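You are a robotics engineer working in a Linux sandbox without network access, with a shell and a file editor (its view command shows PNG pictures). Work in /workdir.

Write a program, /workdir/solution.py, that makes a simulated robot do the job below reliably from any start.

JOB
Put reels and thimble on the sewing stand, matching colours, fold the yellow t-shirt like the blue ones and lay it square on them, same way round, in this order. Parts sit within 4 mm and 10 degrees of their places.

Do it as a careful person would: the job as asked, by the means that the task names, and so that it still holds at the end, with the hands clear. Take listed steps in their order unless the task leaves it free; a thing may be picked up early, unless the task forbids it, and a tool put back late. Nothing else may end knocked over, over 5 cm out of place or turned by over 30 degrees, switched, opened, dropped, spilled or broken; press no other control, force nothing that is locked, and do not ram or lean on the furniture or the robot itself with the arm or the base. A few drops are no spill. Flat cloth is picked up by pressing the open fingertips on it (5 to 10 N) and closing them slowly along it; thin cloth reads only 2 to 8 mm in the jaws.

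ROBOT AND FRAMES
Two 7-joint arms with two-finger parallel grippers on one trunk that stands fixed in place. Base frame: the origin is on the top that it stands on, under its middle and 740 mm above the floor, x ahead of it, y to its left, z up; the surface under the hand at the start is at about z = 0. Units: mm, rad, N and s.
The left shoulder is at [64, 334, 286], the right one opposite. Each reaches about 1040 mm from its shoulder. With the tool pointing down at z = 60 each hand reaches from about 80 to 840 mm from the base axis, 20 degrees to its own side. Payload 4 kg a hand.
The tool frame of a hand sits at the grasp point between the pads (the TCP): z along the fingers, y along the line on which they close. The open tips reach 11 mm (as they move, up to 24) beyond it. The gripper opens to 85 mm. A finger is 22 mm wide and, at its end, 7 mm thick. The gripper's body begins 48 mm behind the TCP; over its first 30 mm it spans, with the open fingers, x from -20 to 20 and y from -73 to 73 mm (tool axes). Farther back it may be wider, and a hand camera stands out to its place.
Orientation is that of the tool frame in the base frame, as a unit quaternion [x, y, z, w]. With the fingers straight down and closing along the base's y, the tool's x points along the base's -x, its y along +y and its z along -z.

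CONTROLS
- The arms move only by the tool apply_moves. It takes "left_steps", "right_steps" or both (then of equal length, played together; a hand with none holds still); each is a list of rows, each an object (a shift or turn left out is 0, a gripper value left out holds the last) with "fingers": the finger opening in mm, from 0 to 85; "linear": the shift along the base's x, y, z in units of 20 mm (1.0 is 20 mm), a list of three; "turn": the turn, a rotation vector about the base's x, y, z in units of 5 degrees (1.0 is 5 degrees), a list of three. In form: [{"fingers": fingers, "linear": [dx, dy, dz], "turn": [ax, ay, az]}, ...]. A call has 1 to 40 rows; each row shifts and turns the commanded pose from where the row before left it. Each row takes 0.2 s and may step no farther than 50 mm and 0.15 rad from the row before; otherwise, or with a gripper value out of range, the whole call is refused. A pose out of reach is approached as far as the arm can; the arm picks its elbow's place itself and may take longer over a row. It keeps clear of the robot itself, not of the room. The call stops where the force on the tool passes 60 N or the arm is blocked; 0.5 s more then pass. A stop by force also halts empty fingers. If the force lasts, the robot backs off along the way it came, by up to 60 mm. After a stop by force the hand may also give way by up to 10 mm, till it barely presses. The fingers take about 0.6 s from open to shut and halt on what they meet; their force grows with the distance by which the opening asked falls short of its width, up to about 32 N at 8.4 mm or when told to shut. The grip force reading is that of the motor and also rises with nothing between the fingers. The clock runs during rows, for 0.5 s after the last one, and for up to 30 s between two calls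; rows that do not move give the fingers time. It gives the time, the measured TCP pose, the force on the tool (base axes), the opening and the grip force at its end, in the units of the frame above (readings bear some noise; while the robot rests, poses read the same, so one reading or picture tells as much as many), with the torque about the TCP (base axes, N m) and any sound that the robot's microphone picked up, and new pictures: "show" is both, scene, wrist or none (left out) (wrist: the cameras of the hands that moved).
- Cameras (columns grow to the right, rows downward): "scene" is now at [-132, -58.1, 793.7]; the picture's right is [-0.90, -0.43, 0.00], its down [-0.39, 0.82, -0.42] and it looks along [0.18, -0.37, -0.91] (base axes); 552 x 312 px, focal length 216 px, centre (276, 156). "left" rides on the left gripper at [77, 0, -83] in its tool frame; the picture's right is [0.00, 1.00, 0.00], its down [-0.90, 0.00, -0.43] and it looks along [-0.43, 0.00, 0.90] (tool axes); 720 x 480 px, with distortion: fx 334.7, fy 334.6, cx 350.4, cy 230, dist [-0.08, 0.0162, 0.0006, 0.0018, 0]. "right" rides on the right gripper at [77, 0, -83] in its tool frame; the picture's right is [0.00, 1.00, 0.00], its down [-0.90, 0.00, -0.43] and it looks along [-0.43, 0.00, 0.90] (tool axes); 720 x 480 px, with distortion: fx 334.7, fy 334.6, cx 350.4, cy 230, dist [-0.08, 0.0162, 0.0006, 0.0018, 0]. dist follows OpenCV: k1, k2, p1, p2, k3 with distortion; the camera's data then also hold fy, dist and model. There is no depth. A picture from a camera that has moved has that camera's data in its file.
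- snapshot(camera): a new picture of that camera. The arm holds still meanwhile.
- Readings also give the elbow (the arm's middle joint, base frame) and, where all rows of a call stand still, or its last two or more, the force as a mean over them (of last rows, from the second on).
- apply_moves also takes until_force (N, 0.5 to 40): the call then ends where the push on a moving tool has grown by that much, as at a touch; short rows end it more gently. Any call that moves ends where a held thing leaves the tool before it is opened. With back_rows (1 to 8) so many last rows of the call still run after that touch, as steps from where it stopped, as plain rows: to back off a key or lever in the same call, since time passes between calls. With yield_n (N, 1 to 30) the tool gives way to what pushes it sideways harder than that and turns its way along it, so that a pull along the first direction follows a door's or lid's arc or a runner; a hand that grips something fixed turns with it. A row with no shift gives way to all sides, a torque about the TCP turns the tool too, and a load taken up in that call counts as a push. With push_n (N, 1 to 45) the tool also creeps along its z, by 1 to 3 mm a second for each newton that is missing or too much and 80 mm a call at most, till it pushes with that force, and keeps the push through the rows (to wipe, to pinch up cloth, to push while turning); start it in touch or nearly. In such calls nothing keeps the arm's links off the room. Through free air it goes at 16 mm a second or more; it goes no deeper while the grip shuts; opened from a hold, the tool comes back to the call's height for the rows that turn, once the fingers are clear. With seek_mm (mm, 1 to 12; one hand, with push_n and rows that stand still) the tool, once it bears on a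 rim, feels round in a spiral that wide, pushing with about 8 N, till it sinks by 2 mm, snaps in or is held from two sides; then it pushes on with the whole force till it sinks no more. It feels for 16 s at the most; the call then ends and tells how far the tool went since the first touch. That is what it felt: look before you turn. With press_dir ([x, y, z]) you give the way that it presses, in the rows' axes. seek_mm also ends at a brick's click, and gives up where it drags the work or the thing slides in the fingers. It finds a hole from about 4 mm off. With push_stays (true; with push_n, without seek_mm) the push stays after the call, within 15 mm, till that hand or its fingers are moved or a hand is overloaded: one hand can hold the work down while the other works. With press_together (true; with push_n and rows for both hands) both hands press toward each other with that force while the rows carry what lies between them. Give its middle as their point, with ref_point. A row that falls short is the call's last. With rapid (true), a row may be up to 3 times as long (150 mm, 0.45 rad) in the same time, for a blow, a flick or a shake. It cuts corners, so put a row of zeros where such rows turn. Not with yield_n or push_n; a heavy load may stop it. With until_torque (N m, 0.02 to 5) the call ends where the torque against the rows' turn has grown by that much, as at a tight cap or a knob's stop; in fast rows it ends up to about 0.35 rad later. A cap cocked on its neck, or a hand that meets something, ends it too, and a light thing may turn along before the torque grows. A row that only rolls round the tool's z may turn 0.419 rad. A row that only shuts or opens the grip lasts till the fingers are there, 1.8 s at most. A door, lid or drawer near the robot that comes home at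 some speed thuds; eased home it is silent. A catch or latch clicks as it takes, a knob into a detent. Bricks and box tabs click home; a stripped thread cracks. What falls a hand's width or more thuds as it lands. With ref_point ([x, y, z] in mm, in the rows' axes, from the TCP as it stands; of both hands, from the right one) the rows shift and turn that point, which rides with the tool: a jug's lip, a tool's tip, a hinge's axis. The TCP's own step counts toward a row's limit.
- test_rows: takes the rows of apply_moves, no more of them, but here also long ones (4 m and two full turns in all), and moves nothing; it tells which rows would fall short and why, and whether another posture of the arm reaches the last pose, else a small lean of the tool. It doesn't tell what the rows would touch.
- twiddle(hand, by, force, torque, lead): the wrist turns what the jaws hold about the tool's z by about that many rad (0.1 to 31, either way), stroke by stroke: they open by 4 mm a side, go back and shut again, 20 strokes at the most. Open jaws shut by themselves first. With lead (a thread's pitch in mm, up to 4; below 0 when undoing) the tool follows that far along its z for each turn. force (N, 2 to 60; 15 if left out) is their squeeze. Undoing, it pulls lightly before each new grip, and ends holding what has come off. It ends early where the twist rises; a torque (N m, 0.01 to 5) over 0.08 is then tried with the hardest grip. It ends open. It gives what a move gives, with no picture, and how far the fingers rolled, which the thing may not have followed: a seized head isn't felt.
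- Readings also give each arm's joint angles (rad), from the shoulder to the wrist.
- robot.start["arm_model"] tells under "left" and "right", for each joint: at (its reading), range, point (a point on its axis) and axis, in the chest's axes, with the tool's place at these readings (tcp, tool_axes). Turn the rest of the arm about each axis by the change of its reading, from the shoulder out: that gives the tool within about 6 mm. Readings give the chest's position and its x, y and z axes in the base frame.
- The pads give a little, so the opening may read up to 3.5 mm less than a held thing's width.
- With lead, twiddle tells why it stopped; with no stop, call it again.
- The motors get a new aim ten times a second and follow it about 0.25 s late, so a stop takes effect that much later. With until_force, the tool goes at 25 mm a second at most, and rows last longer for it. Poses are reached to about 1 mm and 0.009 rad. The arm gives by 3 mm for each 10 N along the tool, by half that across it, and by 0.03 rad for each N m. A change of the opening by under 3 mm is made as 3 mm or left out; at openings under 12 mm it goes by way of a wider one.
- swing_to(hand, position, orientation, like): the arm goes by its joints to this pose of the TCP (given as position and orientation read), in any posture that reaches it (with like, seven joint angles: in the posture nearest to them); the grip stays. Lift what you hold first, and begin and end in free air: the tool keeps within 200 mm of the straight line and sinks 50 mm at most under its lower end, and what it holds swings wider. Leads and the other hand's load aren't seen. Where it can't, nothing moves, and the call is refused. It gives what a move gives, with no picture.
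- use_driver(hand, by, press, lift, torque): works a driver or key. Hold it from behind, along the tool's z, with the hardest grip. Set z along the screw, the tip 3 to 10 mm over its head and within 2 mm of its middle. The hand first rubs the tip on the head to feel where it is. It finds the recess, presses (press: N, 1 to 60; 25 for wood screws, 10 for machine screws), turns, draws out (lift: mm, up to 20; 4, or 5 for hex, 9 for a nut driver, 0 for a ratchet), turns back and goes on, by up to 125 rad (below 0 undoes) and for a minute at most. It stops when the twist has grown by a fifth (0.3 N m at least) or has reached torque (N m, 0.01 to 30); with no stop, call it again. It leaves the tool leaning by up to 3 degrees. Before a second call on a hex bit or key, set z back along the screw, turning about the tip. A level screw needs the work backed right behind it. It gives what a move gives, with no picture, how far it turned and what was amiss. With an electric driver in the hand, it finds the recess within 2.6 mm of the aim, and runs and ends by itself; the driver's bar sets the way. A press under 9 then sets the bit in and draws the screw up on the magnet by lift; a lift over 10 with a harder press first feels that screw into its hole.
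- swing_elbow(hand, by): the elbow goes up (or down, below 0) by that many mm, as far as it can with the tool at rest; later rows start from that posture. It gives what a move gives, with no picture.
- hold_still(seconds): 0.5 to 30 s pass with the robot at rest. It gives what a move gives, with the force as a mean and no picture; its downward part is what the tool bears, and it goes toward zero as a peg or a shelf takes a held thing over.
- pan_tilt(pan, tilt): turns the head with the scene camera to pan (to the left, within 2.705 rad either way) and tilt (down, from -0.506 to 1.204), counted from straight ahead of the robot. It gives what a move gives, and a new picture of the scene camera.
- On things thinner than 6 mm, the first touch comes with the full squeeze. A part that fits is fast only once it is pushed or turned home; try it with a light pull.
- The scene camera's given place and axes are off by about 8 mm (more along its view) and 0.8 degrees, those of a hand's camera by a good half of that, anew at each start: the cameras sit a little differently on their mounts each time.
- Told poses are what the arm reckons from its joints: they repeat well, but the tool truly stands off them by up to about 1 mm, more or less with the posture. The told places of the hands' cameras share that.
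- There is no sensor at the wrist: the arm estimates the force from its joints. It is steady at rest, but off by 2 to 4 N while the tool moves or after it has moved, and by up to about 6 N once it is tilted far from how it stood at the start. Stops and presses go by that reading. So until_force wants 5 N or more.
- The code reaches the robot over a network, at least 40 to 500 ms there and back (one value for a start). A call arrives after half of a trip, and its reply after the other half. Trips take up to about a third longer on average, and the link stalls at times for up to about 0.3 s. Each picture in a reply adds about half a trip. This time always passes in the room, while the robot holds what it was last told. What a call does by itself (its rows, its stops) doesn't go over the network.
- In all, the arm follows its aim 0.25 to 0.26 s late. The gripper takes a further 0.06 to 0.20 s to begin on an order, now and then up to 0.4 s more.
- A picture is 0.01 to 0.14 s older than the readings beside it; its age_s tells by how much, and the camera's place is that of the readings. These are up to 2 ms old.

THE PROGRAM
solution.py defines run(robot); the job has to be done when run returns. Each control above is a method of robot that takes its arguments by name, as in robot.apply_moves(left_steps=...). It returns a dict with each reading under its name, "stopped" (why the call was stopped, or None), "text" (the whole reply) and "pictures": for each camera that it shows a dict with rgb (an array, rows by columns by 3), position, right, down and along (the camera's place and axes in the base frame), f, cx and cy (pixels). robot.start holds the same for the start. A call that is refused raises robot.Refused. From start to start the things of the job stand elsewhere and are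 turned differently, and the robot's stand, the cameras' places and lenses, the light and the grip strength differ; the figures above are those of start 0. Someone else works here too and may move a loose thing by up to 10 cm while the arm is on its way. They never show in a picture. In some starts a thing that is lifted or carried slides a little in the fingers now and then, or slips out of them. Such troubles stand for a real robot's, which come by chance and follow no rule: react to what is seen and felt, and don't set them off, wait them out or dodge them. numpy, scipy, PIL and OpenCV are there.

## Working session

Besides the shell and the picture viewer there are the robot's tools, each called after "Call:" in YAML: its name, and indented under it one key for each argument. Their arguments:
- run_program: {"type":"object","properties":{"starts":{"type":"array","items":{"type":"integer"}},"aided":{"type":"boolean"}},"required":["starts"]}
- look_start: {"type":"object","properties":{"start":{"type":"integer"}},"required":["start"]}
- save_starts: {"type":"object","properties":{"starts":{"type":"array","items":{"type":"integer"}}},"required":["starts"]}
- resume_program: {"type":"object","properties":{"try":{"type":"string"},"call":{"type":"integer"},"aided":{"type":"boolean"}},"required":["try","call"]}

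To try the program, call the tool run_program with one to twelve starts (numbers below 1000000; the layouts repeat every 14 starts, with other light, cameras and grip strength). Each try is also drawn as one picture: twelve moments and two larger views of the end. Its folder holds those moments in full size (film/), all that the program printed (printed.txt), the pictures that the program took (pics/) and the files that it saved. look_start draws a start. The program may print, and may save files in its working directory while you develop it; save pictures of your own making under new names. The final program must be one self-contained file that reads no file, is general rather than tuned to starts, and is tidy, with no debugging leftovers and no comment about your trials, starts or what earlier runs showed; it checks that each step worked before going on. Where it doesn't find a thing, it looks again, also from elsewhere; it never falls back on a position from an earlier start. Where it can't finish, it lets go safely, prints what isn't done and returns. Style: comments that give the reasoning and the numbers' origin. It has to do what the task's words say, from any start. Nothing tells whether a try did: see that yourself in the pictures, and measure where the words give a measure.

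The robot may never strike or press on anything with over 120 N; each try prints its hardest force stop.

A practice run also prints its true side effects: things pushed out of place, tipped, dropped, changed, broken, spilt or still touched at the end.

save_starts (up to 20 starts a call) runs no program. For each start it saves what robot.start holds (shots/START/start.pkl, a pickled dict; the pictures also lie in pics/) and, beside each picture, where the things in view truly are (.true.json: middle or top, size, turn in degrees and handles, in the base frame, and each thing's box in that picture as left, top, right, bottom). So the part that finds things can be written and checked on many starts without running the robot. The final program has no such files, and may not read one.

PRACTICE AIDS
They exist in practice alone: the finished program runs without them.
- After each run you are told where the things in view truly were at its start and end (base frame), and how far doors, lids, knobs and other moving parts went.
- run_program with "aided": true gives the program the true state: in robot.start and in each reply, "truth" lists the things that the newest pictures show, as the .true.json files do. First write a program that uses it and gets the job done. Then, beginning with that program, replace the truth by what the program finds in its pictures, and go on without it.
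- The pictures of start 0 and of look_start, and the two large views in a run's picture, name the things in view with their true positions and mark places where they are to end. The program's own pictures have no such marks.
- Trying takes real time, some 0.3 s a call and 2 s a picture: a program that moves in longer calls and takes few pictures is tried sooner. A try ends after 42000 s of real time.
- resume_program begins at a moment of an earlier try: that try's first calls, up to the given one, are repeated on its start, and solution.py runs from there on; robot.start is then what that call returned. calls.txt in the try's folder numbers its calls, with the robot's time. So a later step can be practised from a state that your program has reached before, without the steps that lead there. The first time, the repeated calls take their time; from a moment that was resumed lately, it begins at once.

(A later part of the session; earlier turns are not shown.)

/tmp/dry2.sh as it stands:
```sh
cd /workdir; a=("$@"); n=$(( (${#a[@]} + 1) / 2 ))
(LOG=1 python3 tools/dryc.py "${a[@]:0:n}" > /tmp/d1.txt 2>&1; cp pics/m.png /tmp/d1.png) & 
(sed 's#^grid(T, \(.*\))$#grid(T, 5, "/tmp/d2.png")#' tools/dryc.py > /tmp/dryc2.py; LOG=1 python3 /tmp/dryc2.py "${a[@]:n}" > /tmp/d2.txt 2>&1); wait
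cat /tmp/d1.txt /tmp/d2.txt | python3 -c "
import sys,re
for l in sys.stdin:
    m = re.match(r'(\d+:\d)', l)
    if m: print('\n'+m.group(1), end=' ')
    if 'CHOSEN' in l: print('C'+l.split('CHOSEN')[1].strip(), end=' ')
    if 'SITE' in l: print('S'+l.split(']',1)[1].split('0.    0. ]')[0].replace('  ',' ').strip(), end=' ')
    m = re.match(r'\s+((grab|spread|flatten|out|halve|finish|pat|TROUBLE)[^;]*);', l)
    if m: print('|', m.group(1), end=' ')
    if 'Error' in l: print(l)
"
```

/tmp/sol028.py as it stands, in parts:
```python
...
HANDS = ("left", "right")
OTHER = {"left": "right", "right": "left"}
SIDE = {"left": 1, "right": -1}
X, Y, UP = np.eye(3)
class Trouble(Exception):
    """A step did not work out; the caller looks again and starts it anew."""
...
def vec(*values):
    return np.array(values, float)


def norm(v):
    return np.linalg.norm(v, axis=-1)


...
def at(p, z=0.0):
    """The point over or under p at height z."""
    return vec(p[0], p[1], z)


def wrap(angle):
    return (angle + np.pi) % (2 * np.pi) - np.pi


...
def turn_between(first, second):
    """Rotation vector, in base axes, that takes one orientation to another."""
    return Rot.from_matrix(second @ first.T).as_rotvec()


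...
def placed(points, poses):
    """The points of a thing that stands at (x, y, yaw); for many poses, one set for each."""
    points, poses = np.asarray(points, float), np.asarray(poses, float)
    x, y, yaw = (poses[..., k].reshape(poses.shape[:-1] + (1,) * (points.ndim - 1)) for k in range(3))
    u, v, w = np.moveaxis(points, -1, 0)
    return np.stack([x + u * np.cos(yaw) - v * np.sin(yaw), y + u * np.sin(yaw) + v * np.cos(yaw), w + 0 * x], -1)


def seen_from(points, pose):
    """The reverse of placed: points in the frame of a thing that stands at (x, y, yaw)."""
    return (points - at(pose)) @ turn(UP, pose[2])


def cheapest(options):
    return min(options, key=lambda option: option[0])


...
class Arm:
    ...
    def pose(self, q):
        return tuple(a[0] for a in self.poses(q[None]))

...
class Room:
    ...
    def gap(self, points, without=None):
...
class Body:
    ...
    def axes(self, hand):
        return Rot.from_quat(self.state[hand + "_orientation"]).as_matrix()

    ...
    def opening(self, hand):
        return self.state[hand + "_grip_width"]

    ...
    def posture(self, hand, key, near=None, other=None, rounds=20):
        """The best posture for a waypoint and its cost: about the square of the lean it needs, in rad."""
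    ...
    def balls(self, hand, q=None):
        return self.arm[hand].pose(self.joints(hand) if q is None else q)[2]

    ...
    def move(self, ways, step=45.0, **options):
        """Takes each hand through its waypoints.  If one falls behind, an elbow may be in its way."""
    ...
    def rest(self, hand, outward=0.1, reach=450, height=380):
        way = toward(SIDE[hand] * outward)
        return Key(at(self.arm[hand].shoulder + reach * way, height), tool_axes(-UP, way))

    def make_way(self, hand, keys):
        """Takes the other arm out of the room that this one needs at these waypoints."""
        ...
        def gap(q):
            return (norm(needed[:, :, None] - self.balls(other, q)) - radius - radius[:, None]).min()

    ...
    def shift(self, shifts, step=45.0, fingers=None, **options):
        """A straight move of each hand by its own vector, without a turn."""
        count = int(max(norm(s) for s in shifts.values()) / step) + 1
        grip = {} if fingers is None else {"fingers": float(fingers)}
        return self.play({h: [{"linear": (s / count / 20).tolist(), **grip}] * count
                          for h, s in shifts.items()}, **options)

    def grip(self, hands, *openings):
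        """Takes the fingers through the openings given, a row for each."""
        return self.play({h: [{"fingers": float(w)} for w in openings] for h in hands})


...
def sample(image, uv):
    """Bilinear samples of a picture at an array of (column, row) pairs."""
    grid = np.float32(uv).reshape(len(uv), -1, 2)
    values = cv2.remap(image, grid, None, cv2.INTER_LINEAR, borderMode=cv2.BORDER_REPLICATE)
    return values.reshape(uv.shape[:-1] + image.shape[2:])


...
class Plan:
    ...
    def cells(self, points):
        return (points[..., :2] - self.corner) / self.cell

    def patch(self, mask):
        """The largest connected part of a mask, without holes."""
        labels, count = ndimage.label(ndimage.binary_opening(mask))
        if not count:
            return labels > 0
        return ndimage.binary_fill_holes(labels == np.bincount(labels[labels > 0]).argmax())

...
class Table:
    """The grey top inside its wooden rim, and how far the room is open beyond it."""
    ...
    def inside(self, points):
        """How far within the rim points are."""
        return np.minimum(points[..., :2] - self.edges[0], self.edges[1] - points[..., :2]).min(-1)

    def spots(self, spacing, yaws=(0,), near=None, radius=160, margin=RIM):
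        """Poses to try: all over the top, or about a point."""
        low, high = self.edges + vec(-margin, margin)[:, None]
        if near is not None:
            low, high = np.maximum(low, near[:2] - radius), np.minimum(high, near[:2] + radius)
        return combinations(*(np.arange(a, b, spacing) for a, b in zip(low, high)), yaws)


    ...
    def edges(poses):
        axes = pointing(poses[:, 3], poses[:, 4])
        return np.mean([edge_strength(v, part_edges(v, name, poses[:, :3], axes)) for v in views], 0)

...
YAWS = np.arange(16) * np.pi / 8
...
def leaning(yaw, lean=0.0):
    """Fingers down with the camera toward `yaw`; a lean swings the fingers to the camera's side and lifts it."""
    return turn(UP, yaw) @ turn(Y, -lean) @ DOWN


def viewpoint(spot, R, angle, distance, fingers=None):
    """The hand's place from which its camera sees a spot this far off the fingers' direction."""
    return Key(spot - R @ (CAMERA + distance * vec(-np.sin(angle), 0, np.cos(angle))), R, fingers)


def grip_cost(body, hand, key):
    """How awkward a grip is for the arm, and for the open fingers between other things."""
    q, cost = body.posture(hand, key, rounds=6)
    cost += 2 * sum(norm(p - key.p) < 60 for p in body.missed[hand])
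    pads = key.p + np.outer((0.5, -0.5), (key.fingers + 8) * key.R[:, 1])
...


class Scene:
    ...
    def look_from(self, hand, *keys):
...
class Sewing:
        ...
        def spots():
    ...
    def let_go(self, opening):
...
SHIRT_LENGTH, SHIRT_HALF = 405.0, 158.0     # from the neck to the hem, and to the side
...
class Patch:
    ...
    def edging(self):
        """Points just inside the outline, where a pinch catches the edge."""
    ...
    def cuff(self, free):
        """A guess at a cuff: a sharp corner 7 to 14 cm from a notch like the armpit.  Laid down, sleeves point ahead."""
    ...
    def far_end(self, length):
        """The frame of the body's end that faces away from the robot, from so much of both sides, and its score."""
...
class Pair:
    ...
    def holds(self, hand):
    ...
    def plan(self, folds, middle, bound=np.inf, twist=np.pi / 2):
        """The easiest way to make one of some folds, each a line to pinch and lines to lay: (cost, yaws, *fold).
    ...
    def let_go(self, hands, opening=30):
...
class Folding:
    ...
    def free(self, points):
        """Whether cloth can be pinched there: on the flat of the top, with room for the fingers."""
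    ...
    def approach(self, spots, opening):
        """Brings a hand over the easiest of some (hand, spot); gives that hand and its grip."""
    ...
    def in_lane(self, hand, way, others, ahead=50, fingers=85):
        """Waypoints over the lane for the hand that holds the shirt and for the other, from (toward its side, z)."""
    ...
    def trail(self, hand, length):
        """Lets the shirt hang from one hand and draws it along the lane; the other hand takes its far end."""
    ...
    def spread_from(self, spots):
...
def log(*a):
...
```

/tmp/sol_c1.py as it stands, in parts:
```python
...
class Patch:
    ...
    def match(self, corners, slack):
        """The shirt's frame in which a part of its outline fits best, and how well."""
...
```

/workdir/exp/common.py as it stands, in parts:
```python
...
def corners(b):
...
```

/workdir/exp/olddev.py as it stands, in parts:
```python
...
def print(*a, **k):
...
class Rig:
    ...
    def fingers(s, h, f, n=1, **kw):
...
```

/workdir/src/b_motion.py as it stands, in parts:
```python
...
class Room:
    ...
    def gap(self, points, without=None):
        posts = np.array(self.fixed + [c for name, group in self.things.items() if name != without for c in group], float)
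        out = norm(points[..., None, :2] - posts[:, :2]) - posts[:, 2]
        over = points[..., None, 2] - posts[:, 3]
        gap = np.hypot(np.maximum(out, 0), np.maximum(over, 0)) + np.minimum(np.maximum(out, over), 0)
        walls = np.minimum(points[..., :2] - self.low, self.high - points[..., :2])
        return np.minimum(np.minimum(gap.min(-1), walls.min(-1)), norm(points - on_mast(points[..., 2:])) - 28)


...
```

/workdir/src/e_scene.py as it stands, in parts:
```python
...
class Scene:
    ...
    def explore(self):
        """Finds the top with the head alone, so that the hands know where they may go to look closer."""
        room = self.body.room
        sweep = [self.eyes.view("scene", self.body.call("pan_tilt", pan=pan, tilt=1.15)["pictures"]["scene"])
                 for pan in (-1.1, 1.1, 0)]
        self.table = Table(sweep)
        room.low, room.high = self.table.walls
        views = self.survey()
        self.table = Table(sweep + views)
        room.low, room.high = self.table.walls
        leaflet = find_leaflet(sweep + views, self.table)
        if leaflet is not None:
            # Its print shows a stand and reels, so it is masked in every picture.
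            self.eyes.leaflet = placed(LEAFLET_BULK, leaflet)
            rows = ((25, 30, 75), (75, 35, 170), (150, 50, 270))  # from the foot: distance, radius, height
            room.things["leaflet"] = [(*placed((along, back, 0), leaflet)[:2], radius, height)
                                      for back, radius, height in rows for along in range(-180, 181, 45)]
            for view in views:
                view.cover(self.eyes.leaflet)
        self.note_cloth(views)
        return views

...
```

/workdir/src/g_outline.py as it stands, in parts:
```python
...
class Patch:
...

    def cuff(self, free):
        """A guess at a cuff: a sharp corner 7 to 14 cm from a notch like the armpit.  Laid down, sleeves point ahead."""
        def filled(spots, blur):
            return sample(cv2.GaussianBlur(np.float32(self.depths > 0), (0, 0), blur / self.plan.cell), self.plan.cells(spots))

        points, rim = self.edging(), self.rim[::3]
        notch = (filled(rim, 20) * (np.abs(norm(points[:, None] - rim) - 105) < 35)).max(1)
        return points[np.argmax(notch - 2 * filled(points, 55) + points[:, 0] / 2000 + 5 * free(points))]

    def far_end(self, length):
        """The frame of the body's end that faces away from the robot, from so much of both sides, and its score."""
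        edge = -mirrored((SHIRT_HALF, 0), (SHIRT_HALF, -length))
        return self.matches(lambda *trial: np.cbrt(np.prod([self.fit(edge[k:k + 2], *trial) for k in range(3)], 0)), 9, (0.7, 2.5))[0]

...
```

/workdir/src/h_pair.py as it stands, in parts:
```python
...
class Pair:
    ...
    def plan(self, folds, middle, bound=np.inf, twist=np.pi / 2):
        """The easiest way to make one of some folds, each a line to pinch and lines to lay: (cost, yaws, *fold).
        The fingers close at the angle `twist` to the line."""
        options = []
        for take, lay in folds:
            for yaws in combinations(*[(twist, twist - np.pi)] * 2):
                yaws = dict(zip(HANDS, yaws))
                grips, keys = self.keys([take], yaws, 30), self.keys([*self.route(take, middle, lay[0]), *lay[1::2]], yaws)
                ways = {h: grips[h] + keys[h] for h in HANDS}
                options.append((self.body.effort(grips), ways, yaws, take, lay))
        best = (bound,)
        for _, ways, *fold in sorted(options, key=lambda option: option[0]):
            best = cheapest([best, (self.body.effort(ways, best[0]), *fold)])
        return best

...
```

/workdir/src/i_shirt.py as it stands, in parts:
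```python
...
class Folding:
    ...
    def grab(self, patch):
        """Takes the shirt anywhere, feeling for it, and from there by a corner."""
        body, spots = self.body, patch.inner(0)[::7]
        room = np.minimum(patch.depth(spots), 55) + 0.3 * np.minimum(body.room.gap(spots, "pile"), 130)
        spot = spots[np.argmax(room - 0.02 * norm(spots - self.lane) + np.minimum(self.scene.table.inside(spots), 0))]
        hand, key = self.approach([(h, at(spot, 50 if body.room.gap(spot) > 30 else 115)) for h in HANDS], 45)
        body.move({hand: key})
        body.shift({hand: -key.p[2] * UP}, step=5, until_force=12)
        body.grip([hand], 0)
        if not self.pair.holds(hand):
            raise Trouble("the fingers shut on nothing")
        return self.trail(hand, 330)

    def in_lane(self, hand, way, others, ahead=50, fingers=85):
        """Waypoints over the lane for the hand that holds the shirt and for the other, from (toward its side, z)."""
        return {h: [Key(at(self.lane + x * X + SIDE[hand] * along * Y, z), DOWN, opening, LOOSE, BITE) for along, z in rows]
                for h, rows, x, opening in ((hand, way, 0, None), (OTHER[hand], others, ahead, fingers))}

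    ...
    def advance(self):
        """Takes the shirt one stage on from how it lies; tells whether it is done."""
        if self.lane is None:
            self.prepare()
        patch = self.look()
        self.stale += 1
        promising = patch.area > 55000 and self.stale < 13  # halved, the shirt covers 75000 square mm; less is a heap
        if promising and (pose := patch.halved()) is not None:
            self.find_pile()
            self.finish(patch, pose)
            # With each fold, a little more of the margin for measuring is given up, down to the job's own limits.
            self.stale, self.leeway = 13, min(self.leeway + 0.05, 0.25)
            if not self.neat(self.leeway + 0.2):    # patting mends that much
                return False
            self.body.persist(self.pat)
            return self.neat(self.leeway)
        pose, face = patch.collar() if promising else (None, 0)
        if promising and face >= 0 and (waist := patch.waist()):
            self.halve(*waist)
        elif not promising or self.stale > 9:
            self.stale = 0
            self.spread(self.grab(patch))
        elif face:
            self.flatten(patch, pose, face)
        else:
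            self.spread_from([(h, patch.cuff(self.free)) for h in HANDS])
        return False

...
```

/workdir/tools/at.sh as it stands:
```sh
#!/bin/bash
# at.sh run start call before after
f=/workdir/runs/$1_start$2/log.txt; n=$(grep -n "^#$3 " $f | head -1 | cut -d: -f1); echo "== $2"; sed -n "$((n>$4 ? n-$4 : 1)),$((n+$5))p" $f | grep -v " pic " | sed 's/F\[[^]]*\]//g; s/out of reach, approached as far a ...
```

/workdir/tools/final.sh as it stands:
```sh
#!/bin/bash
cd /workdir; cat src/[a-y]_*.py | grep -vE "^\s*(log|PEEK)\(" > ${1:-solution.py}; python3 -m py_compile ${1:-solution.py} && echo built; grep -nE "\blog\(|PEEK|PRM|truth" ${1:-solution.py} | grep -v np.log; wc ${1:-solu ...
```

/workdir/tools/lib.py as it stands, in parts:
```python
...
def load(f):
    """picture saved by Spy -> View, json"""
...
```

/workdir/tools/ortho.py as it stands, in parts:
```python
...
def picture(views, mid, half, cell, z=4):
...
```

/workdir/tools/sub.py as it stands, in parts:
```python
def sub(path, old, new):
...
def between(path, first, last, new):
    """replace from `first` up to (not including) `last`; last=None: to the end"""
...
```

```bash
cd /workdir && cat > /tmp/a.py <<'E'
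import re,glob,numpy as np
rows=[];grabs=[]
for d in sorted(glob.glob('/workdir/runs/02[4-8]_start*')):
    L=open(d+'/log.txt').read().split('\n'); cur=None; lastp=None; prev=None; stage=None
    for l in L:
        w=l.split()
        if not w: continue
        m=re.match(r'#\d+ pinch 12 .*? w([\d.]+)',l)
        if m:
            lastp=float(m.group(1))
            if cur and 'len' not in cur: cur['w2']=lastp
        m=re.match(r'#\d+ grab 1 .*? w([\d.]+)',l)
        if m: grabs.append([float(m.group(1)),d[-12:],None]); 
        if w[0]=='STAGE':
            if cur and 'next' not in cur: cur['next']=w[1]; rows.append(cur)
            cur=None
            if w[1]=='spread': cur=dict(d=d[-12:],w1=lastp,prev=stage,g=grabs[-1][0] if stage=='grab' else None)
            stage=w[1]
        if w[0]=='LENGTH' and cur: cur['len']=int(w[1])
        if w[0]=='TROUBLE' and stage=='grab' and grabs: grabs[-1][2]=' '.join(w[1:6])
rows=[r for r in rows if 'len' in r]
good=lambda r:r['next'] in('flatten','halve')
print(len(rows), np.mean([good(r) for r in rows]))
for key,bins in (('w1',[0,2,3,4,5,6,30]),('w2',[0,2,3,4,5,6,30]),('len',[0,440,470,490,510,530,600])):
    print(key,[(a,sum(good(r) for r in rows if a<=r[key]<b),sum(a<=r[key]<b for r in rows)) for a,b in zip(bins,bins[1:])])
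for p in ('grab','spread','flatten','halve'): print(p,sum(good(r) for r in rows if r['prev']==p),sum(r['prev']==p for r in rows))
print([(a,sum(good(r) for r in rows if r['g'] and a<=r['g']<b),sum(bool(r['g']) and a<=r['g']<b for r in rows)) for a,b in zip([0,4,6,8,10],[4,6,8,10,30])])
print(sorted(g[0] for g in grabs)); print([g for g in grabs if g[2]])
E
python3 /tmp/a.py; python3 tools/seq.py 027 | cut -c1-330
```

```text
337 0.6172106824925816
w1 [(0, 13, 19), (2, 95, 148), (3, 79, 126), (4, 21, 41), (5, 0, 1), (6, 0, 2)]
w2 [(0, 13, 21), (2, 158, 244), (3, 35, 69), (4, 2, 3), (5, 0, 0), (6, 0, 0)]
len [(0, 6, 26), (440, 9, 38), (470, 24, 42), (490, 24, 60), (510, 48, 61), (530, 97, 110)]
grab 71 119
spread 62 109
flatten 67 89
halve 8 20
[(0, 16, 29), (4, 19, 28), (6, 22, 37), (8, 13, 23), (10, 1, 2)]
[0.0, 0.0, 1.5, 2.0, 2.3, 2.3, 2.3, 2.3, 2.4, 2.4, 2.5, 2.5, 2.6, 2.7, 2.8, 2.8, 2.8, 2.8, 2.9, 3.1, 3.1, 3.1, 3.2, 3.2, 3.5, 3.5, 3.5, 3.6, 3.6, 3.6, 3.6, 3.6, 3.6, 3.7, 3.7, 3.9, 4.0, 4.0, 4.0, 4.0, 4.0, 4.3, 4.3, 4.3, 4.3, 4.4, 4.4, 4.4, 4.4, 4.4, 4.4, 4.4, 4.5, 4.7, 4.7, 4.8, 4.8, 4.8, 4.8, 4.8, 4.8, 5.1, 5.1, 5.2, 5.2, 5.2, 5.6, 5.7, 5.9, 6.0, 6.0, 6.1, 6.1, 6.1, 6.2, 6.2, 6.3, 6.3, 6.4, 6.4, 6.5, 6.5, 6.6, 6.6, 6.7, 6.7, 6.8, 6.8, 6.8, 6.8, 6.8, 6.8, 6.9, 6.9, 7.0, 7.1, 7.1, 7.1, 7.1, 7.1, 7.2, 7.2, 7.2, 7.3, 7.3, 7.5, 7.5, 7.5, 7.5, 7.6, 7.6, 7.6, 7.6, 7.6, 7.6, 7.7, 7.7, 7.8, 7.9, 8.0, 8.0, 8.0, 8.0, 8.0, 8.1, 8.1, 8.1, 8.1, 8.2, 8.2, 8.2, 8.2, 8.2, 8.4, 8.4, 8.4, 8.5, 8.6, 8.7, 8.7, 8.8, 9.6, 9.6, 9.6, 9.9, 10.0, 10.3, 10.5, 10.9, 11.0, 11.5, 13.9, 15.0, 15.6, 16.0, 16.7, 17.7, 17.7, 45.1, 45.1, 45.2, 45.2, 45.2, 45.2]
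[[7.6, '/026_start42', 'the fingers shut on nothing'], [0.0, '/026_start45', 'the fingers shut on nothing'], [0.0, '/026_start49', 'the fingers shut on nothing'], [6.8, '/026_start49', 'the fingers shut on nothing'], [6.2, '/026_start66', 'a shirt is not to'], [13.9, '28_start1010', 'a shirt is not to'], [15.6, '28_start1010', 'a shirt is not to'], [16.0, '28_start1010', 'a shirt is not to'], [15.0, '28_start1010', 'a shirt is not to'], [17.7, '28_start1010', 'a shirt is not to'], [16.7, '28_start1010', 'a shirt is not to'], [17.7, '28_start1010', 'a shirt is not to'], [10.5, '28_start1010', 'a shirt is not to']]
5 61  push |G s500h105 F-(190:66,165:14)c5.5a-0.7 441h25 H END=OK pat=size1.29 |G s558h105 F+(189:24,192:66) s382h105 |G s541h105 F-(184:65,185:47)c2.2a-0.4 422h25 H END=OK pat=OK push
5 75 !!! push |G s526h105 F-(174:41,143:47) s511h105 s495h105 s527h105 F-(225:127,178:68)c1.7a-0.5 476h25 H END=OK pat=OK push
6 202  |G s431h25 s482h25 H END=OK pat=OK |G s461h25 s473h25 s462h25 s441h25 s446h25 s555h25 F+(186:66,204:71) s548h25 F-(201:47,194:69)c0.4a0.6 452h25 H END! |G s482h25 H s
7 77  |G s517h68 F-(194:67,148:57)c0.8a-0.7 415h68 H END=OK pat=size1.05 |G s483h68 F+(193:69,146:79) s508h68 F-(184:67,187:66)c0.5a1.0 407h68 H END=OK pat=OK |G s526h68 F-(146:70,190:65)c0.4a0.8 378h25 H END=OK pat=OK push
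7 63  |G s475h105 s526h68 F-(194:71) s509h68 H! H! H! |G s446h105 s552h68 F+(187:47,181:65) s532h68 F-(188:62,197:66)c0.7a-0.6 465h68! |G s551h68 F+(192:67,145:86) s505h68 s558h68 F+(172:78,191:65) s487h68 H! H! |G s483h105 F-(189:66,164:68)c0.3a-1.3 385h68 H
8 92  |G s536h25 F+(165:35,196:66) s551h25 F-(189:69,174:76)c1.6a-0.8 403h25 H END=OK pat=OK |G s557h25 F-(195:68,184:71)c1.7a-0.7 405h25 H END=OK pat=size1.01 |G s546h25 F-(185:50,193:68)c1.0a0.7 482h25 s557h25 F-(198:61,187:68)c0.8a0.7 445h25 H END=OK pat
10 80  push |G s453h105 s547h105 F-(182:62) s512h105 H s494h105 F+(229:113,167:57) s543h105 F-(191:37,185:60)c2.5a0.4 441h25 H END=size1.49 |G s547h105 F+(192:66) s538h105 F-(189:40,238:106)c3.2a0.4 479h25 H END=OK pat=OK push
10 94  push |G s551h105 F-(190:66) s517h105! s543h105 F+(194:67,170:52) s507h105 s505h105 F+(189:69) s529h105 F-(194:152,152:38)c1.2a-0.8 442h25 |G s535h105 F-(197:67) s505h105 H END=OK pat pat=size1.19 push
11 81 ! |G s557h105 F+(192:63,144:49) s560h105 F-(187:36,192:64)c0.9a0.6 458h25 H F+(193:65,190:74)c0.8a0.5 462h25 H F+(189:59,168:54)c1.0a0.5 393h25 H F+(192:67,172:54)c1.0a0.5 420h25 H |G s557h105 F+(151:43) s510h105 F-(186:63,146:52)c1.7a-0.7 440h25 H END=OK pat=OK push
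11 95  |G s502h68 s554h105 F+(191:65,135:57) s552h105 F-(170:47,194:67)c0.8a0.7 423h25 H s545h105 F+(184:63,141:38) s490h68 s557h105 F-(143:41,189:71)c1.3a-0.6 364h25 H |G s484h68 H F-(180:58,193:63) s505h68 F-(148:23,180:81)c1.5a0.8 388h25 s
12 82  |G s531h25 s549h25 F+(163:54,187:70) s535h25 F-(185:64,181:66)c0.3a-0.3 422h25 H F+(172:65,181:63)c1.0a-0.7 385h25 H END=OK pat=OK |G s551h25 F+(191:67,186:61) s524h25 H s539h25 F+(177:74,189:70) s505h25 F-(188:65,184:62)c0.1a-0.3 419h25 H END=OK pat=size1.0 push
13 83  |G s497h25 s487h25 F+(196:67,167:78) s494h25 H END=OK pat=OK |G s520h25 H END=OK pat=OK |G s517h25 H END=OK pat=OK push
```

```bash
cd /workdir && grep -H "was blocked" runs/02[5-8]_start*/log.txt | grep -v TROUBLE | sed 's/F\[[^]]*\]//g; s/runs\///; s/\/log.txt//; s/stopped in row//; s/the arm was blocked//' | cut -c1-250; W=210 tools/at.sh 028 1010 206 11 0; cat tools/dryc.py; cat tools/sub.py
```

```text
025_start33:#88 push 16 t234 +5.4 r4 l:[123,509,19] w85.2  q[-2.9,1.2,-0.6,2.4,-0.0,0.3,2.3]  16 (left hand):  (upper arm on something outside) ['the left upper arm leant on something, up to 118 N', 'hardest press of base, trunk or arm so far: 117 N'
025_start35:#281 lay 21 t830 +4.4 r46 l:[175,559,82] w1.9  q[-1.0,0.4,0.2,2.4,-0.1,0.5,1.2] r:[171,53,80] w3.1  q[1.4,0.5,0.2,2.0,-0.2,0.6,-1.1]  18 (left hand):  (hand on something outside) ['the left wrist leant on something, up to 19 N', 'stops so
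026_start47:#265 survey 11 t720 +1.0 r2 l:[115,-2,432] w85.3  q[1.0,0.3,-0.6,1.2,0.1,1.9,-1.5] r:[121,-298,402] w85.3  q[0.6,-0.1,0.8,2.0,-0.2,2.0,0.1]  1 (right hand):  (arm near the robot's body) ['stops so far: 1']
026_start47:#417 survey 11 t1092 +1.3 r2 l:[122,11,407] w85.3  q[1.0,0.3,-0.5,1.3,0.1,1.9,-1.5] r:[124,-293,398] w85.3  q[0.6,-0.1,0.8,2.0,-0.2,2.1,0.1]  1 (right hand):  (arm near the robot's body) ['stops so far: 2']
027_start202:#340 take 13 t1001 +2.6 r2 l:[245,-278,260] w46.4  q[1.1,0.8,-0.1,1.0,-0.3,1.3,1.3] r:[560,-230,266] w46.4  q[-0.4,0.4,-0.9,1.7,0.5,0.9,0.2]  10 (left hand):  (arm near the other arm) ['stops so far: 1']
028_start1010:#206 lay 21 t679 +3.4 r34 l:[200,147,337] w6.1  q[-0.2,-0.0,-0.6,1.9,-0.3,1.6,2.4] r:[345,179,338] w6.5  q[0.8,0.6,-0.4,0.9,-0.0,1.5,-0.8]  13 (left hand):  (arm near the other arm) ['stops so far: 1']
028_start1029:#99 trail 13 t265 +3.0 r35 l:[520,-254,485] w2.1  q[0.4,1.0,-0.8,0.3,-0.4,1.5,-0.9] r:[559,-525,319] w85.2  q[-0.2,0.6,0.4,1.1,-0.2,1.5,0.5]  11 (left hand):  ['the left forearm leant on something, up to 57 N', 'hardest press of base, t
028_start1029:#119 trail 13 t318 +3.0 r34 l:[521,-262,487] w2.4  q[0.4,1.0,-0.7,0.3,-0.5,1.4,-0.8] r:[560,-525,322] w85.2  q[-0.3,0.6,0.1,1.1,-0.0,1.5,0.4]  11 (left hand):  ['the left forearm leant on something, up to 19 N', 'hardest press of base, 
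== 1010
   CHOSEN 5.7 [ 1.6 -1.6] [ 415.8 -264.1    1.4] [275.4 134.3   1.8]
#196 raise_elbow:swing_elbow 0 t643 +4.5 r3 r:[479,-487,380] w85.3  q[-0.7,0.4,-0.6,1.2,0.2,1.6,0.2]  ['right hand : row 1']
#197 take 12 t647 +3.2 r2 l:[249,-40,337] w45.9  q[1.1,0.3,-0.1,1.4,0.2,1.6,-0.5] r:[508,-448,350] w46.2  q[-0.6,0.4,-0.6,1.2,0.2,1.5,-0.0]  
#198 take 12 t650 +3.2 r2 l:[237,-86,309] w45.9  q[0.9,0.4,-0.4,1.4,0.2,1.4,0.9] r:[536,-410,320] w46.2  q[-0.5,0.5,-0.6,1.3,0.2,1.5,-0.2]  
#199 take 12 t653 +3.4 r2 l:[270,-233,217] w45.9  q[0.9,0.8,-0.6,1.1,0.4,1.3,1.9] r:[559,-297,218] w46.2  q[-0.3,0.5,-0.6,1.6,0.2,1.0,-0.4]  
#200 raise_elbow:swing_elbow 0 t655 +1.7 r1 l:[270,-232,217] w45.9  q[1.0,0.7,-0.3,1.1,0.2,1.3,2.0]  ['left hand : row 1']
#201 pinch 5 t657 +1.8 r1 l:[339,-248,57] w45.9  q[1.0,1.0,-0.2,1.1,0.3,1.1,2.1] r:[494,-280,56] w46.2  q[-0.2,0.7,-0.4,1.8,0.4,0.7,-0.7]  
#202 pinch 12 t665 +8.2 r98 l:[339,-246,32] w6.5  q[1.0,1.0,-0.2,1.1,0.3,1.0,2.0] r:[494,-281,32] w6.8  q[-0.2,0.8,-0.4,1.8,0.4,0.7,-0.7]  
#203 lay 16 t669 +4.3 r41 l:[280,-15,434] w6.5  q[0.5,0.3,-0.5,1.2,-0.0,1.7,2.4] r:[425,-56,433] w6.8  q[0.1,0.3,-0.7,1.2,0.0,1.6,-0.9]  
#204 lay 16 t673 +4.0 r38 l:[192,209,411] w6.5  q[-0.3,0.1,-0.1,1.9,-0.6,2.0,3.0] r:[333,226,416] w6.5  q[0.6,0.7,-0.8,0.8,0.1,1.4,-0.9]  
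#205 raise_elbow:swing_elbow 0 t675 +2.2 r21 r:[333,226,416] w6.5  q[0.7,0.6,-0.4,0.8,-0.2,1.4,-0.8]  ['right hand : row 1']
#206 lay 21 t679 +3.4 r34 l:[200,147,337] w6.1  q[-0.2,-0.0,-0.6,1.9,-0.3,1.6,2.4] r:[345,179,338] w6.5  q[0.8,0.6,-0.4,0.9,-0.0,1.5,-0.8] stopped in row 13 (left hand): the arm was blocked (arm near the other 
"""dry run of the cloth moves with a made-up shirt"""
exec(open('/workdir/tools/lib.py').read()); exec(open('/workdir/tools/fake.py').read()); exec(open('/workdir/tools/wdraw.py').read())
W = pickle.load(open('/workdir/tools/worlds.pkl', 'rb')); T = []
if not os.environ.get('LOG'): log = lambda *a: None
class P2:
    def __init__(s, views, middle, kind, *a): s.points = END[0] + ring(3)
    def depth(s, p): return p[:, 0] * 0 + 40
    def inner(s, d): return s.points
    def span(s, pose, x): return [-7], [-205]
    def flaws(s, *a): return {'a': 0}
    rim = np.zeros((3, 3))
    middle = np.zeros(3)
SKIRT = -mirrored((SHIRT_HALF, 0), (SHIRT_HALF, -218), (130, -218), (SHIRT_HALF, -245), (200, -245), (200, -348)); Patch = P2; END = [0]
FULL = np.vstack([mirrored((52, 11), (150, -39), (245, -99), (205, -165)), [(160, -171, 0), (155, -209, 0), (-155, -209, 0), (-160, -171, 0)]])
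for arg in sys.argv[1:]:
    s, v = map(int, arg.split(':')); w = W[s]; f = Fake(s); t0 = time.time()
    rp = f.reply; f.reply = lambda text='': dict(rp(text), pictures={} if os.environ.get('LOG') == '2' else {h: None for h in HANDS})
    sc = Scene.__new__(Scene); b = sc.body = Body(f); sc.eyes = Eyes.__new__(Eyes); sc.eyes.view = lambda *a: None
    sc.table = tb = Table.__new__(Table); tb.edges, tb.walls, tb.middle = w['edges'], w['walls'], at(w['edges'].mean(0))
    b.room.low, b.room.high = tb.walls; b.room.things = dict(w['things']); f.room = b.room
    b.room.things['stand'] = [(*w['things']['stand'][0][:2], 72, 90)]
    sc.survey(); f.t = 0; f.bad = []
    if os.environ.get('LOG'):
        cl = b.call
        def call(c, **k):
            r = cl(c, **k); who = [x.name for x in traceback.extract_stack() if x.name not in ('call', 'play', 'move', 'shift', 'grip', 'travel', 'raise_elbow')][-1]
            print(c[:5], who, len(k.get('left_steps', k.get('right_steps', []))), round(f.t), *[f'{np.int_(b.position(h)).tolist()} {np.round(b.joints(h), 1).tolist()}'.replace(', ', ',') for h in HANDS], r['text'][6:].replace('\n', ' ')); return r
        b.call = call
    sc.cloth = {'shirt': np.mean(w['things']['shirt'], 0)}; F = Folding(sc)
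    F.note_pile(w['pile'].copy()); heap = F.roughly('shirt'); im, px = draw_world(dict(w, things=b.room.things))
    def poly(P, c): cv2.polylines(im, [np.int32([px(p) for p in P])], True, c)
    LAY = []; lay = F.pair.lay; F.pair.lay = lambda r, L: (LAY.append(L), lay(r, L))
    tr = F.trail
    def trail(hand, length): END[0] = F.lane - SIDE[hand] * (20 if length < 400 else 220) * Y; return tr(hand, length)
    F.trail = trail
    def stretch():
        b.move(F.pair.keys([F.aloft(272 if not LAY else 205)])); return 500
    F.stretch = stretch
    def stage(n):
        print(' ', n, round(f.t), *f.bad, end=';'); f.bad = []
    print(arg, end='')
    try:
        sc.look_at(at(placed((0, -103, 0), F.pile), 42), 0, 400, aims=(.2, .2)); F.find_pile = lambda *a: F.note_pile(F.pile); F.prepare(); stage('out'); sc.overlook(heap); poly([F.lane + 230 * Y, F.lane - 230 * Y], (0, 0, 0)); END[0] = heap
        h = F.grab(P2(0, 0, 0)); stage('grab'); F.spread(h); stage('spread')
        L = LAY[-1]; u = unit(at(L[-1] - L[0])); sd = (1, -1)[v % 2]; vv = np.cross(UP, u) * sd; m = at(L[-1]); cut = 0.8 * (L[-2][2] - 25)
        poly([m + 255 * vv, m - 255 * vv, m - 110 * vv - (280 - cut) * u, m + 90 * vv - (220 - cut) * u], (255, 255, 0))
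        neck = m + 95 * vv - (205 - cut) * u; pose = vec(*neck[:2], bearing(-0.79 * u + 0.61 * vv) - np.pi / 2); p = P2(0, 0, 0); p.middle = m - 120 * u
        p.on_sleeve = lambda pose, aim, free: placed((np.sign(aim[0]) * 180, -62, 0), pose); n = len(LAY)
        sc.overlook(F.spots['shirt']); F.flatten(p, pose, 1 if np.sin(pose[2]) > 0 else -1); stage('flatten'); poly(placed(FULL, pose), (0, 255, 255))
        L = LAY[-1]; u = unit(at(L[-1] - L[0])); pose = vec(*(at(L[-1]) - (348 - 0.8 * (L[-2][2] - 25)) * u)[:2], bearing(u) - np.pi / 2); poly(placed(SKIRT, pose), (0, 128, 255))
        sc.overlook(F.spots['shirt']); F.halve(pose, np.array([(-138, 0, 0), (138, 0, 0)], float)); stage('halve')
        L = LAY[-1]; u = unit(at(L[0] - L[-1])); pose = vec(*(at(L[-1]) + 201 * u)[:2], bearing(u) - np.pi / 2); poly(placed(FULL, pose), (255, 0, 255))
        sc.overlook(F.spots['shirt']); F.neat(0); F.finish(p, pose); stage("finish"); F.neat(0); F.pat(); stage("pat"); F.neat(0); F.push(F.home, YELLOW); stage('out'); L = LAY[-1]
        for h, c in zip(HANDS, ((255, 0, 0), (0, 255, 0))): cv2.circle(im, px(ends(L[-1], h)), 4, c, -1)
    except Trouble as e: stage('TROUBLE ' + str(e))
    print(' cpu', round(time.time() - t0)); T.append(text(im[:, 60:], arg))
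grid(T, 5 if len(T) != 12 else 4)
def sub(path, old, new):
    path = path if path.startswith(('/', 'tools', 'exp')) else 'src/' + path + '.py'
    s = open(path).read()
    assert s.count(old) == 1, (path, s.count(old), old[:80])
    open(path, 'w').write(s.replace(old, new))
def between(path, first, last, new):
    """replace from `first` up to (not including) `last`; last=None: to the end"""
    path = path if path.startswith(('/', 'tools', 'exp')) else 'src/' + path + '.py'
    s = open(path).read()
    assert s.count(first) == 1, (path, s.count(first), first)
    a = s.index(first); b = len(s) if last is None else s.index(last, a + 1)
    open(path, 'w').write(s[:a] + new + s[b:])
```

```bash
cd /workdir && cat > /tmp/a.py <<'E'
exec(open('/workdir/tools/lib.py').read())
import re
O=[]
for d in sorted(glob.glob('/workdir/runs/02[567]_start*')):
    last=None; seen=0
    for l in open(d+'/log.txt'):
        if ' pic ' in l: last=l.split()[-1]
        if l.startswith('   PILE') and not seen:
            p=np.array([float(x) for x in re.findall(r'-?[\d.]+',l)[:3]]); p[2]/=57.3
            t=json.load(open(d+'/'+last+'.json'))['truth']['folded blue t-shirt']; seen=1
            O.append([*seen_from(vec(*t['centre']),p)[:2]]); T=t
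O=np.array(O); print(len(O),O.mean(0),O.std(0)); print(T)
for f in sorted(glob.glob('/workdir/runs/027_start83/v*_end.json'))[:2]: print(json.load(open(f))['truth']['yellow t-shirt'])
E
python3 /tmp/a.py; cat tools/ends.py; cat tools/bias.py; python3 tools/bias.py 028 | tail -8
```

```text
36 [ -0.3 -94. ] [2.  1.9]
{'name': 'folded blue t-shirt', 'centre': [200.0, 92.0, 31.0], 'size': [189.0, 229.0, 21.0], 'yaw': 95.0, 'tilt': 0, 'foot_top_z': [21.0, 42.0]}
{'name': 'yellow t-shirt', 'centre': [332.0, -6.0, 55.0], 'corners': [[196.0, -44.0, 54.0], [405.0, -109.0, 60.0], [442.0, 47.0, 69.0], [245.0, 107.0, 50.0]], 'top_z': 76.0, 'own_corners': [[209.0, -26.0, 43.0], [238.0, 31.0, 43.0], [313.0, -26.0, 58.0], [334.0, 52.0, 43.0]], 'lies_open': 0.27, 'neck': [234.0, 20.0, 57.0]}
{'name': 'yellow t-shirt', 'centre': [332.0, -7.0, 53.0], 'corners': [[198.0, -47.0, 52.0], [403.0, -114.0, 53.0], [444.0, 47.0, 54.0], [246.0, 107.0, 51.0]], 'top_z': 74.0, 'own_corners': [[211.0, -26.0, 43.0], [238.0, 31.0, 43.0], [314.0, -26.0, 53.0], [334.0, 52.0, 43.0]], 'lies_open': 0.27, 'neck': [233.0, 18.0, 55.0]}
"""ends.py run starts... : the last fold from above (with the pile's outline) and from the side"""
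import sys; A = sys.argv[1:]
exec(open('/workdir/tools/ortho.py').read().split("if __name__")[0]); T = []
for s in A[1:]:
    for r in replay(f'/workdir/runs/{A[0]}_start{s}'):
        if r[2] not in os.environ.get('TAGS', 'end,aside').split(',') or r[1] == 'scene': continue
        v = getview(r); t = r[3]['truth']['folded blue t-shirt']; c = vec(*t['centre'][:2], 55); yaw = np.radians(t['yaw'])
        if r[2] == 'aside': T.append(cv2.resize(zoom(v, c, half=190, k=1, label=s), (380, 380))); continue
        P = placed(combinations(np.arange(160, -160, -1), np.arange(-130, 130), [58])[:, [1, 0, 2]].reshape(320, 260, 3), (*c[:2], yaw))
        im = np.uint8(np.clip(sample(v.rgb, v.project(P)) * 150 / np.median(v.rgb[np.abs(v.colour).max(2) < .1]), 0, 255))
        cv2.rectangle(im, (130 - 91, 160 - 110), (130 + 91, 160 + 110), (255, 0, 0)); y = r[3]['truth'].get('yellow t-shirt', {})
        T.append(text(im, f"{s} #{r[3]['call']} top {y.get('top_z')}"))
grid(T, int(os.environ.get('COLS', 3)))
import sys,glob,re,numpy as np
np.set_printoptions(precision=1,suppress=True,linewidth=200)
def arr(s): return np.array([float(x) for x in s.split()])
R=[]
for run in sys.argv[1:]:
    for d in sorted(glob.glob(f'runs/{run}_start*')):
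        st=''
        for l in open(d+'/log.txt'):
            if 'STAGE' in l: st=l.split()[1]; prm=l if st=='finish' else prm if st=='pat' else ''
            if l.startswith('   PILE'): pile=arr(re.findall(r'\[([^\]]*)\]',l)[0])
            if l.startswith('   HALVED'): hv=l.split()[1:]
            if l.startswith('   CHOSEN') and st=='finish':
                a=[arr(x) for x in re.findall(r'\[([^\]]*)\]',l)]; e=a[2][:2]-pile[:2]; t=np.radians(pile[2]); side=np.sign(e@[np.cos(t),np.sin(t)]); cost=l.split()[1]; yaws=a[0]; ang=a[2][2]
            if l.startswith('   EDGES'):
                E=arr(re.findall(r'\[([^\]]*)\]',l)[0]); first,last=(E[0],E[2]) if side>0 else (-E[2],-E[0])
                o=re.findall(r"'open': (\d+)",prm)
                print(d[5:],st,'side',side,'open',o,'first',first,'last',last,'bottom',E[1],'top',E[3],'cost',cost,'yaws',yaws,'ang',ang,'len',hv[1],'x',hv[-1])
                if st=='finish': R.append((first,last,E[1],E[3]))
R=np.array(R); print(np.median(R,0),R.mean(0),R.std(0))
028_start1018 finish side 1.0 open [] first -15.3 last 13.3 bottom -4.2 top 11.5 cost 12.2 yaws [1.6 1.6] ang -1.9 len 220.0 x 6.0
028_start1018 finish side 1.0 open [] first -12.9 last 12.2 bottom 3.1 top 9.1 cost 11.2 yaws [1.6 1.6] ang -1.9 len 216.0 x 18.0
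028_start1018 pat side 1.0 open [] first -12.4 last 15.4 bottom 3.4 top 9.9 cost 11.2 yaws [1.6 1.6] ang -1.9 len 216.0 x 18.0
028_start1019 finish side 1.0 open [] first -2.8 last -2.3 bottom -5.7 top -0.5 cost 6.1 yaws [1.6 1.6] ang -1.5 len 211.0 x 1.5
028_start1019 pat side 1.0 open [] first -4.6 last 1.8 bottom -5.2 top -0.3 cost 6.1 yaws [1.6 1.6] ang -1.5 len 211.0 x 1.5
028_start1029 finish side -1.0 open [] first 3.6 last 17.0 bottom -8.1 top -1.1 cost 6.9 yaws [-1.6 -1.6] ang -1.3 len 212.0 x -7.5
028_start1029 pat side -1.0 open [] first 2.0 last 19.2 bottom -6.7 top -1.1 cost 6.9 yaws [-1.6 -1.6] ang -1.3 len 212.0 x -7.5
[-5.5  1.3 -4.3  0.8] [ -3.4   2.   -5.  -12.5] [ 7.  13.3  8.8 34.1]
```

```bash
cd /workdir && cp -r src old/src_028 && cat > /tmp/e.py <<'E'
exec(open('tools/sub.py').read())
sub('b_motion', """        walls = np.minimum(points[..., :2] - self.low, self.high - points[..., :2])
""", """        # Some 60 cm over the top, a rail stands 3 cm out of the wall; so the walls count as leaning in.
        walls = np.minimum(points[..., :2] - self.low, self.high - points[..., :2]) - np.maximum(points[..., 2:] - 300, 0) / 9
""")
sub('e_scene', """        self.table = Table(sweep + views)
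""", """        # The head sees the far edge up to 3 cm off, and a wall may stand behind it.
        self.table = Table(sweep + views + self.overlook((self.table.edges[1, 0] - 130) * X))
""")
between('e_scene', '''        options = []
        for hand in sorted(HANDS''', None, '''        body, options = self.body, []
        for hand in sorted(HANDS, key=lambda h: norm(body.arm[h].shoulder - spot)):
            if not options or cheapest(options)[0] > 0.6:
                # The other arm can swing aside, but its shoulder stays.
                other = body.balls(OTHER[hand], body.posture(OTHER[hand], body.rest(OTHER[hand], 0.9))[0])
                for yaw in sides[0] + YAWS[::2]:
                    for R, angle in zip((leaning(yaw, aims[0] - slant), leaning(yaw + np.pi, aims[1] + slant)), aims):
                        # Where the hand has to lean, it is placed anew so that the spot stays in the picture.
                        q, cost = body.posture(hand, viewpoint(spot, R, angle, distance), other=other, rounds=8)
                        key = viewpoint(spot, body.arm[hand].pose(q)[1], angle, distance, 85)
                        cost += grip_cost(body, hand, key) + 0.5 * np.abs(wrap(yaw - vec(*sides))).min() ** 2
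                        options.append((cost + 0.02 * norm(turn_between(body.axes(hand), R)), hand, key))
        _, hand, key = cheapest(options)
        body.make_way(hand, [key])
        view = self.look_from(hand, key)
        if norm(body.axes(hand)[:, 2] - key.R[:, 2]) > 0.2:
            body.missed[hand].append(key.p)
            raise Trouble(f"the {hand} hand had to lean so far that its picture is cut off")
        return view

    def overlook(self, spot):
        """A picture from each hand; together they show 48 by 100 cm about a spot, clear of the fingers."""
        lean = max(spot[0] + 260 - self.body.room.high[0], 0) / 490    # upright, a hand takes up 26 cm beyond the spot
        keys = {h: viewpoint(at(spot) + SIDE[h] * 140 * Y, leaning(0, lean), 0.33, 490, 85) for h in HANDS}
        reply = self.body.move(keys, show="wrist")
        return [self.eyes.view(h, reply["pictures"][h]) for h in HANDS]
''')
between('g_outline', '    def cuff(self, free):', '    def far_end(', '''    def corners(self, free):
        """For each hand, a free corner to spread the shirt from.  Where the hem shows, that is its end on the hand's
        side, since one cuff would only lead to the other again.  Otherwise it is a guess at a cuff: a sharp corner
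        7 to 14 cm from a notch like the armpit.  Laid down, sleeves point ahead."""
        def filled(spots, blur):
            return sample(cv2.GaussianBlur(np.float32(self.depths > 0), (0, 0), blur / self.plan.cell), self.plan.cells(spots))

        points, rim, (hem, value) = self.edging(), self.rim[::3], self.far_end(180)
        notch = (filled(rim, 20) * (np.abs(norm(points[:, None] - rim) - 105) < 35)).max(1)
        scores = {h: -norm(points - placed((SIDE[h] * SHIRT_HALF, 0, 0), hem)) / 100 if value > 0.7
                  else notch - 2 * filled(points, 55) + points[:, 0] / 2000 for h in HANDS}
        return [(h, points[np.argmax(score + 5 * free(points))]) for h, score in scores.items()]

''')
sub('i_shirt', "self.spread_from([(h, patch.cuff(self.free)) for h in HANDS])", "self.spread_from(patch.corners(self.free))")
between('i_shirt', "        room = np.minimum(patch.depth(spots), 55)", "    def in_lane(", '''        ease = (0.3 * np.minimum(body.room.gap(spots, "pile"), 130) - 0.02 * norm(spots - self.lane)
                + np.minimum(self.scene.table.inside(spots), 0))
        # A thick bunch from the middle of a tight heap would hang too short; then it is taken nearer to its edge.
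        for depth, thickest in ((55, 10), (26, 22)):
            spot = spots[np.argmax(ease - np.abs(np.minimum(patch.depth(spots), 55) - depth))]
            hand, key = self.approach([(h, at(spot, 50 if body.room.gap(spot) > 30 else 115)) for h in HANDS], min(45, depth + 6))
            body.move({hand: key})
            body.shift({hand: -key.p[2] * UP}, step=5, until_force=12)
            body.grip([hand], 0)
            if self.pair.holds(hand) and body.opening(hand) < thickest:
                return self.trail(hand, 330)
            self.pair.let_go([hand])
        raise Trouble("the fingers shut on nothing")

''')
E
python3 /tmp/e.py && tools/final.sh /tmp/clean.py && grep -n "look_at\|overlook" src/*.py | cut -c1-170; bash /tmp/dry2.sh 7:0 11:0 10:0 2:0 12:0 8:0 | cut -c1-900; grep -h -A0 "look_from" /tmp/d1.txt | cut -c1-200 | head -8
```

```text
built
563:        # Colours are kept as log(R/G), log(G/B) and log brightness, each taken
  2176  15167 117567 /tmp/clean.py
src/e_scene.py:45:        self.table = Table(sweep + views + self.overlook((self.table.edges[1, 0] - 130) * X))
src/e_scene.py:93:    def look_at(self, spot, slant, distance, sides=YAWS, aims=(0.45, 0.15)):
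src/e_scene.py:115:    def overlook(self, spot):
src/f_parts.py:58:                found = upright_parts([self.scene.look_at(spot, 0.5, 290)], self.table, spot)
src/f_parts.py:77:            view = self.scene.look_at(self.stand.middle, 0.22, 260)
src/f_parts.py:99:                views = [self.scene.look_at(at(spot, 15), 0.5, 280)]
src/f_parts.py:100:                views.append(self.scene.look_at(at(spot, 15), 0.5, 280, bearing(views[0].eye - spot[:3]) + vec(2, -2)))
src/f_parts.py:113:            view = self.scene.look_at(spot, 0.2, 200) if end[2] > 0.7 else self.scene.look_at(spot, 0.75, 220, [bearing(end)])
src/i_shirt.py:38:        return Patch([self.scene.look_at(at(spot, z), slant, 430, sides, (0.27, 0.27))], spot, kind, z)
src/i_shirt.py:60:            patch = Patch(self.scene.overlook(spot), spot, YELLOW, brink=self.brink)
src/i_shirt.py:66:            outside = self.scene.look_at(vec(self.brink + Plan.BEND, hanging[:, 1].mean(), -40), 0.85, 330, [0])

7:0 | out 15 | grab 42 S3.6 [195.5 126.5 25.  -0.2 260. | spread 72 C0.6 -0.89 S5.0 [180.5 96.5 25.  -0.2 193. | flatten 99 C2.9 [-1.6  1.6] [495.5 156.5   0.7] | halve 122 C6.4 [-1.6 -1.6] [481.8  33.8   2.3] [ 267.9 -182.6   -1.4] | finish 189  ARMS -63 6/4  ARMS -83 6/3 | pat 236 | out 260 
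11:0 | out 4 | grab 29 S5.6 [ 147.5 -362.5  68.   0.  260.   0.   0. ] | spread 56 C1.2 -0.66 S7.3 [ 162.5 -317.5  25.   0.2 193.   0.   0. ] | flatten 81 C26.3 [-1.6 -1.6] [ 342.5 -167.5    0.5] | halve 100 C5.3 [1.6 1.6] [ 300.8 -283.7   -1.1] [229.7  28.1  -1.5] | finish 147  ARMS 17 16/15 | pat 190 | out 202 
10:0 | out 28 | grab 54 S10.1 [170.5 156.5 105.  -0.2 260. | spread 81 C1.5 -0.89 S10.9 [170.5 -53.5 25.  0.2 193. | flatten 106 C17.5 [-1.6  1.6] [350.5  51.5   0.2] | halve 126 C11.9 [-1.6 -1.6] [243.8 113.5   1.8] [278.3 597.1   1.2] | finish 185  ARMS 13 6/3  ARMS 6 9/11 | pat 223 | out 247 
2:0 | out 3 | grab 27 S2.0 [ 233.5 -336.5  25.   0.2 260.   0.   0. ] | spread 53  ARMS -1 13/3  ARMS 14 13/3 C0.3 -0.42 S2.0 [ 173.5 -306.5  25.   0.2 193.   0.   0. ] | flatten 76 C3.5 [-1.6 -1.6] [ 488.5 -366.5   -0.2] | halve 96 C10.0 [1.6 1.6] [ 421.1 -263.1    1.3] [274.2 137.2   1.8] | finish 155  ARMS 11 11/15  ARMS 19 11/15  ARMS -60 5/6  ARMS -6 4/6  ARMS -55 6/4 | pat 186 | out 189 
12:0 | out 3 | grab 26 S3.7 [ 219.5 -336.5  25.   0.5 260.   0.   0. ] | spread 51 C0.2 -0.19 S2.2 [ 174.5 -306.5  25.   0.2 193.   0.   0. ] | flatten 76 C5.2 [-1.6 -1.6] [ 429.5 -186.5    0.7] | halve 95 C3.5 [ 1.6 -1.6] [ 415.8 -309.2   -0.9] [271.1 -11.4  -1. ] | finish 132 | pat 162 | out 166 
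8:0 | out 3 | grab 26 S2.3 [ 143.5 -321.5  25.   0.  260.   0.   0. ] | spread 50 C2.0 -0.66 S4.5 [ 158.5 -321.5  25.   0.2 193.   0.   0. ] | flatten 76 C6.8 [-1.6 -1.6] [ 398.5 -276.5    0.2] | halve 97 C3.9 [1.6 1.6] [ 291.8 -214.5   -1.3] [257.2 132.4  -1.8] | finish 148 | pat 197 | out 212 
7:0swing look_from 0 2 [399,632,419] [-1.0,0.3,-0.4,1.1,0.1,1.6,0.7] [399,55,419] [0.9,0.5,0.0,0.9,0.1,1.7,-0.9] 
apply look_from 7 4 [399,632,419] [-1.0,0.3,-0.4,1.1,0.1,1.6,0.7] [227,8,336] [1.3,0.3,0.1,1.4,0.2,1.7,-2.0] 
--
apply look_from 8 129 [509,240,380] [0.1,0.4,-0.1,1.2,0.0,1.6,-0.2] [479,-106,374] [0.3,0.4,-0.1,1.1,-0.2,1.7,0.6] 
apply look_from 8 131 [509,240,380] [0.1,0.4,-0.1,1.2,0.0,1.6,-0.2] [449,-172,368] [0.1,0.5,-0.3,1.1,-0.1,1.8,1.7] 
apply look_from 8 134 [509,240,380] [0.1,0.4,-0.1,1.2,0.0,1.6,-0.2] [418,-239,361] [-0.1,0.5,-0.5,1.2,0.1,2.0,2.7] 
--
apply look_from 8 193 [489,197,379] [0.7,0.4,0.7,1.2,-0.2,1.6,0.2] [344,-311,330] [-0.6,0.5,-0.9,1.5,0.2,1.8,0.6] 
```

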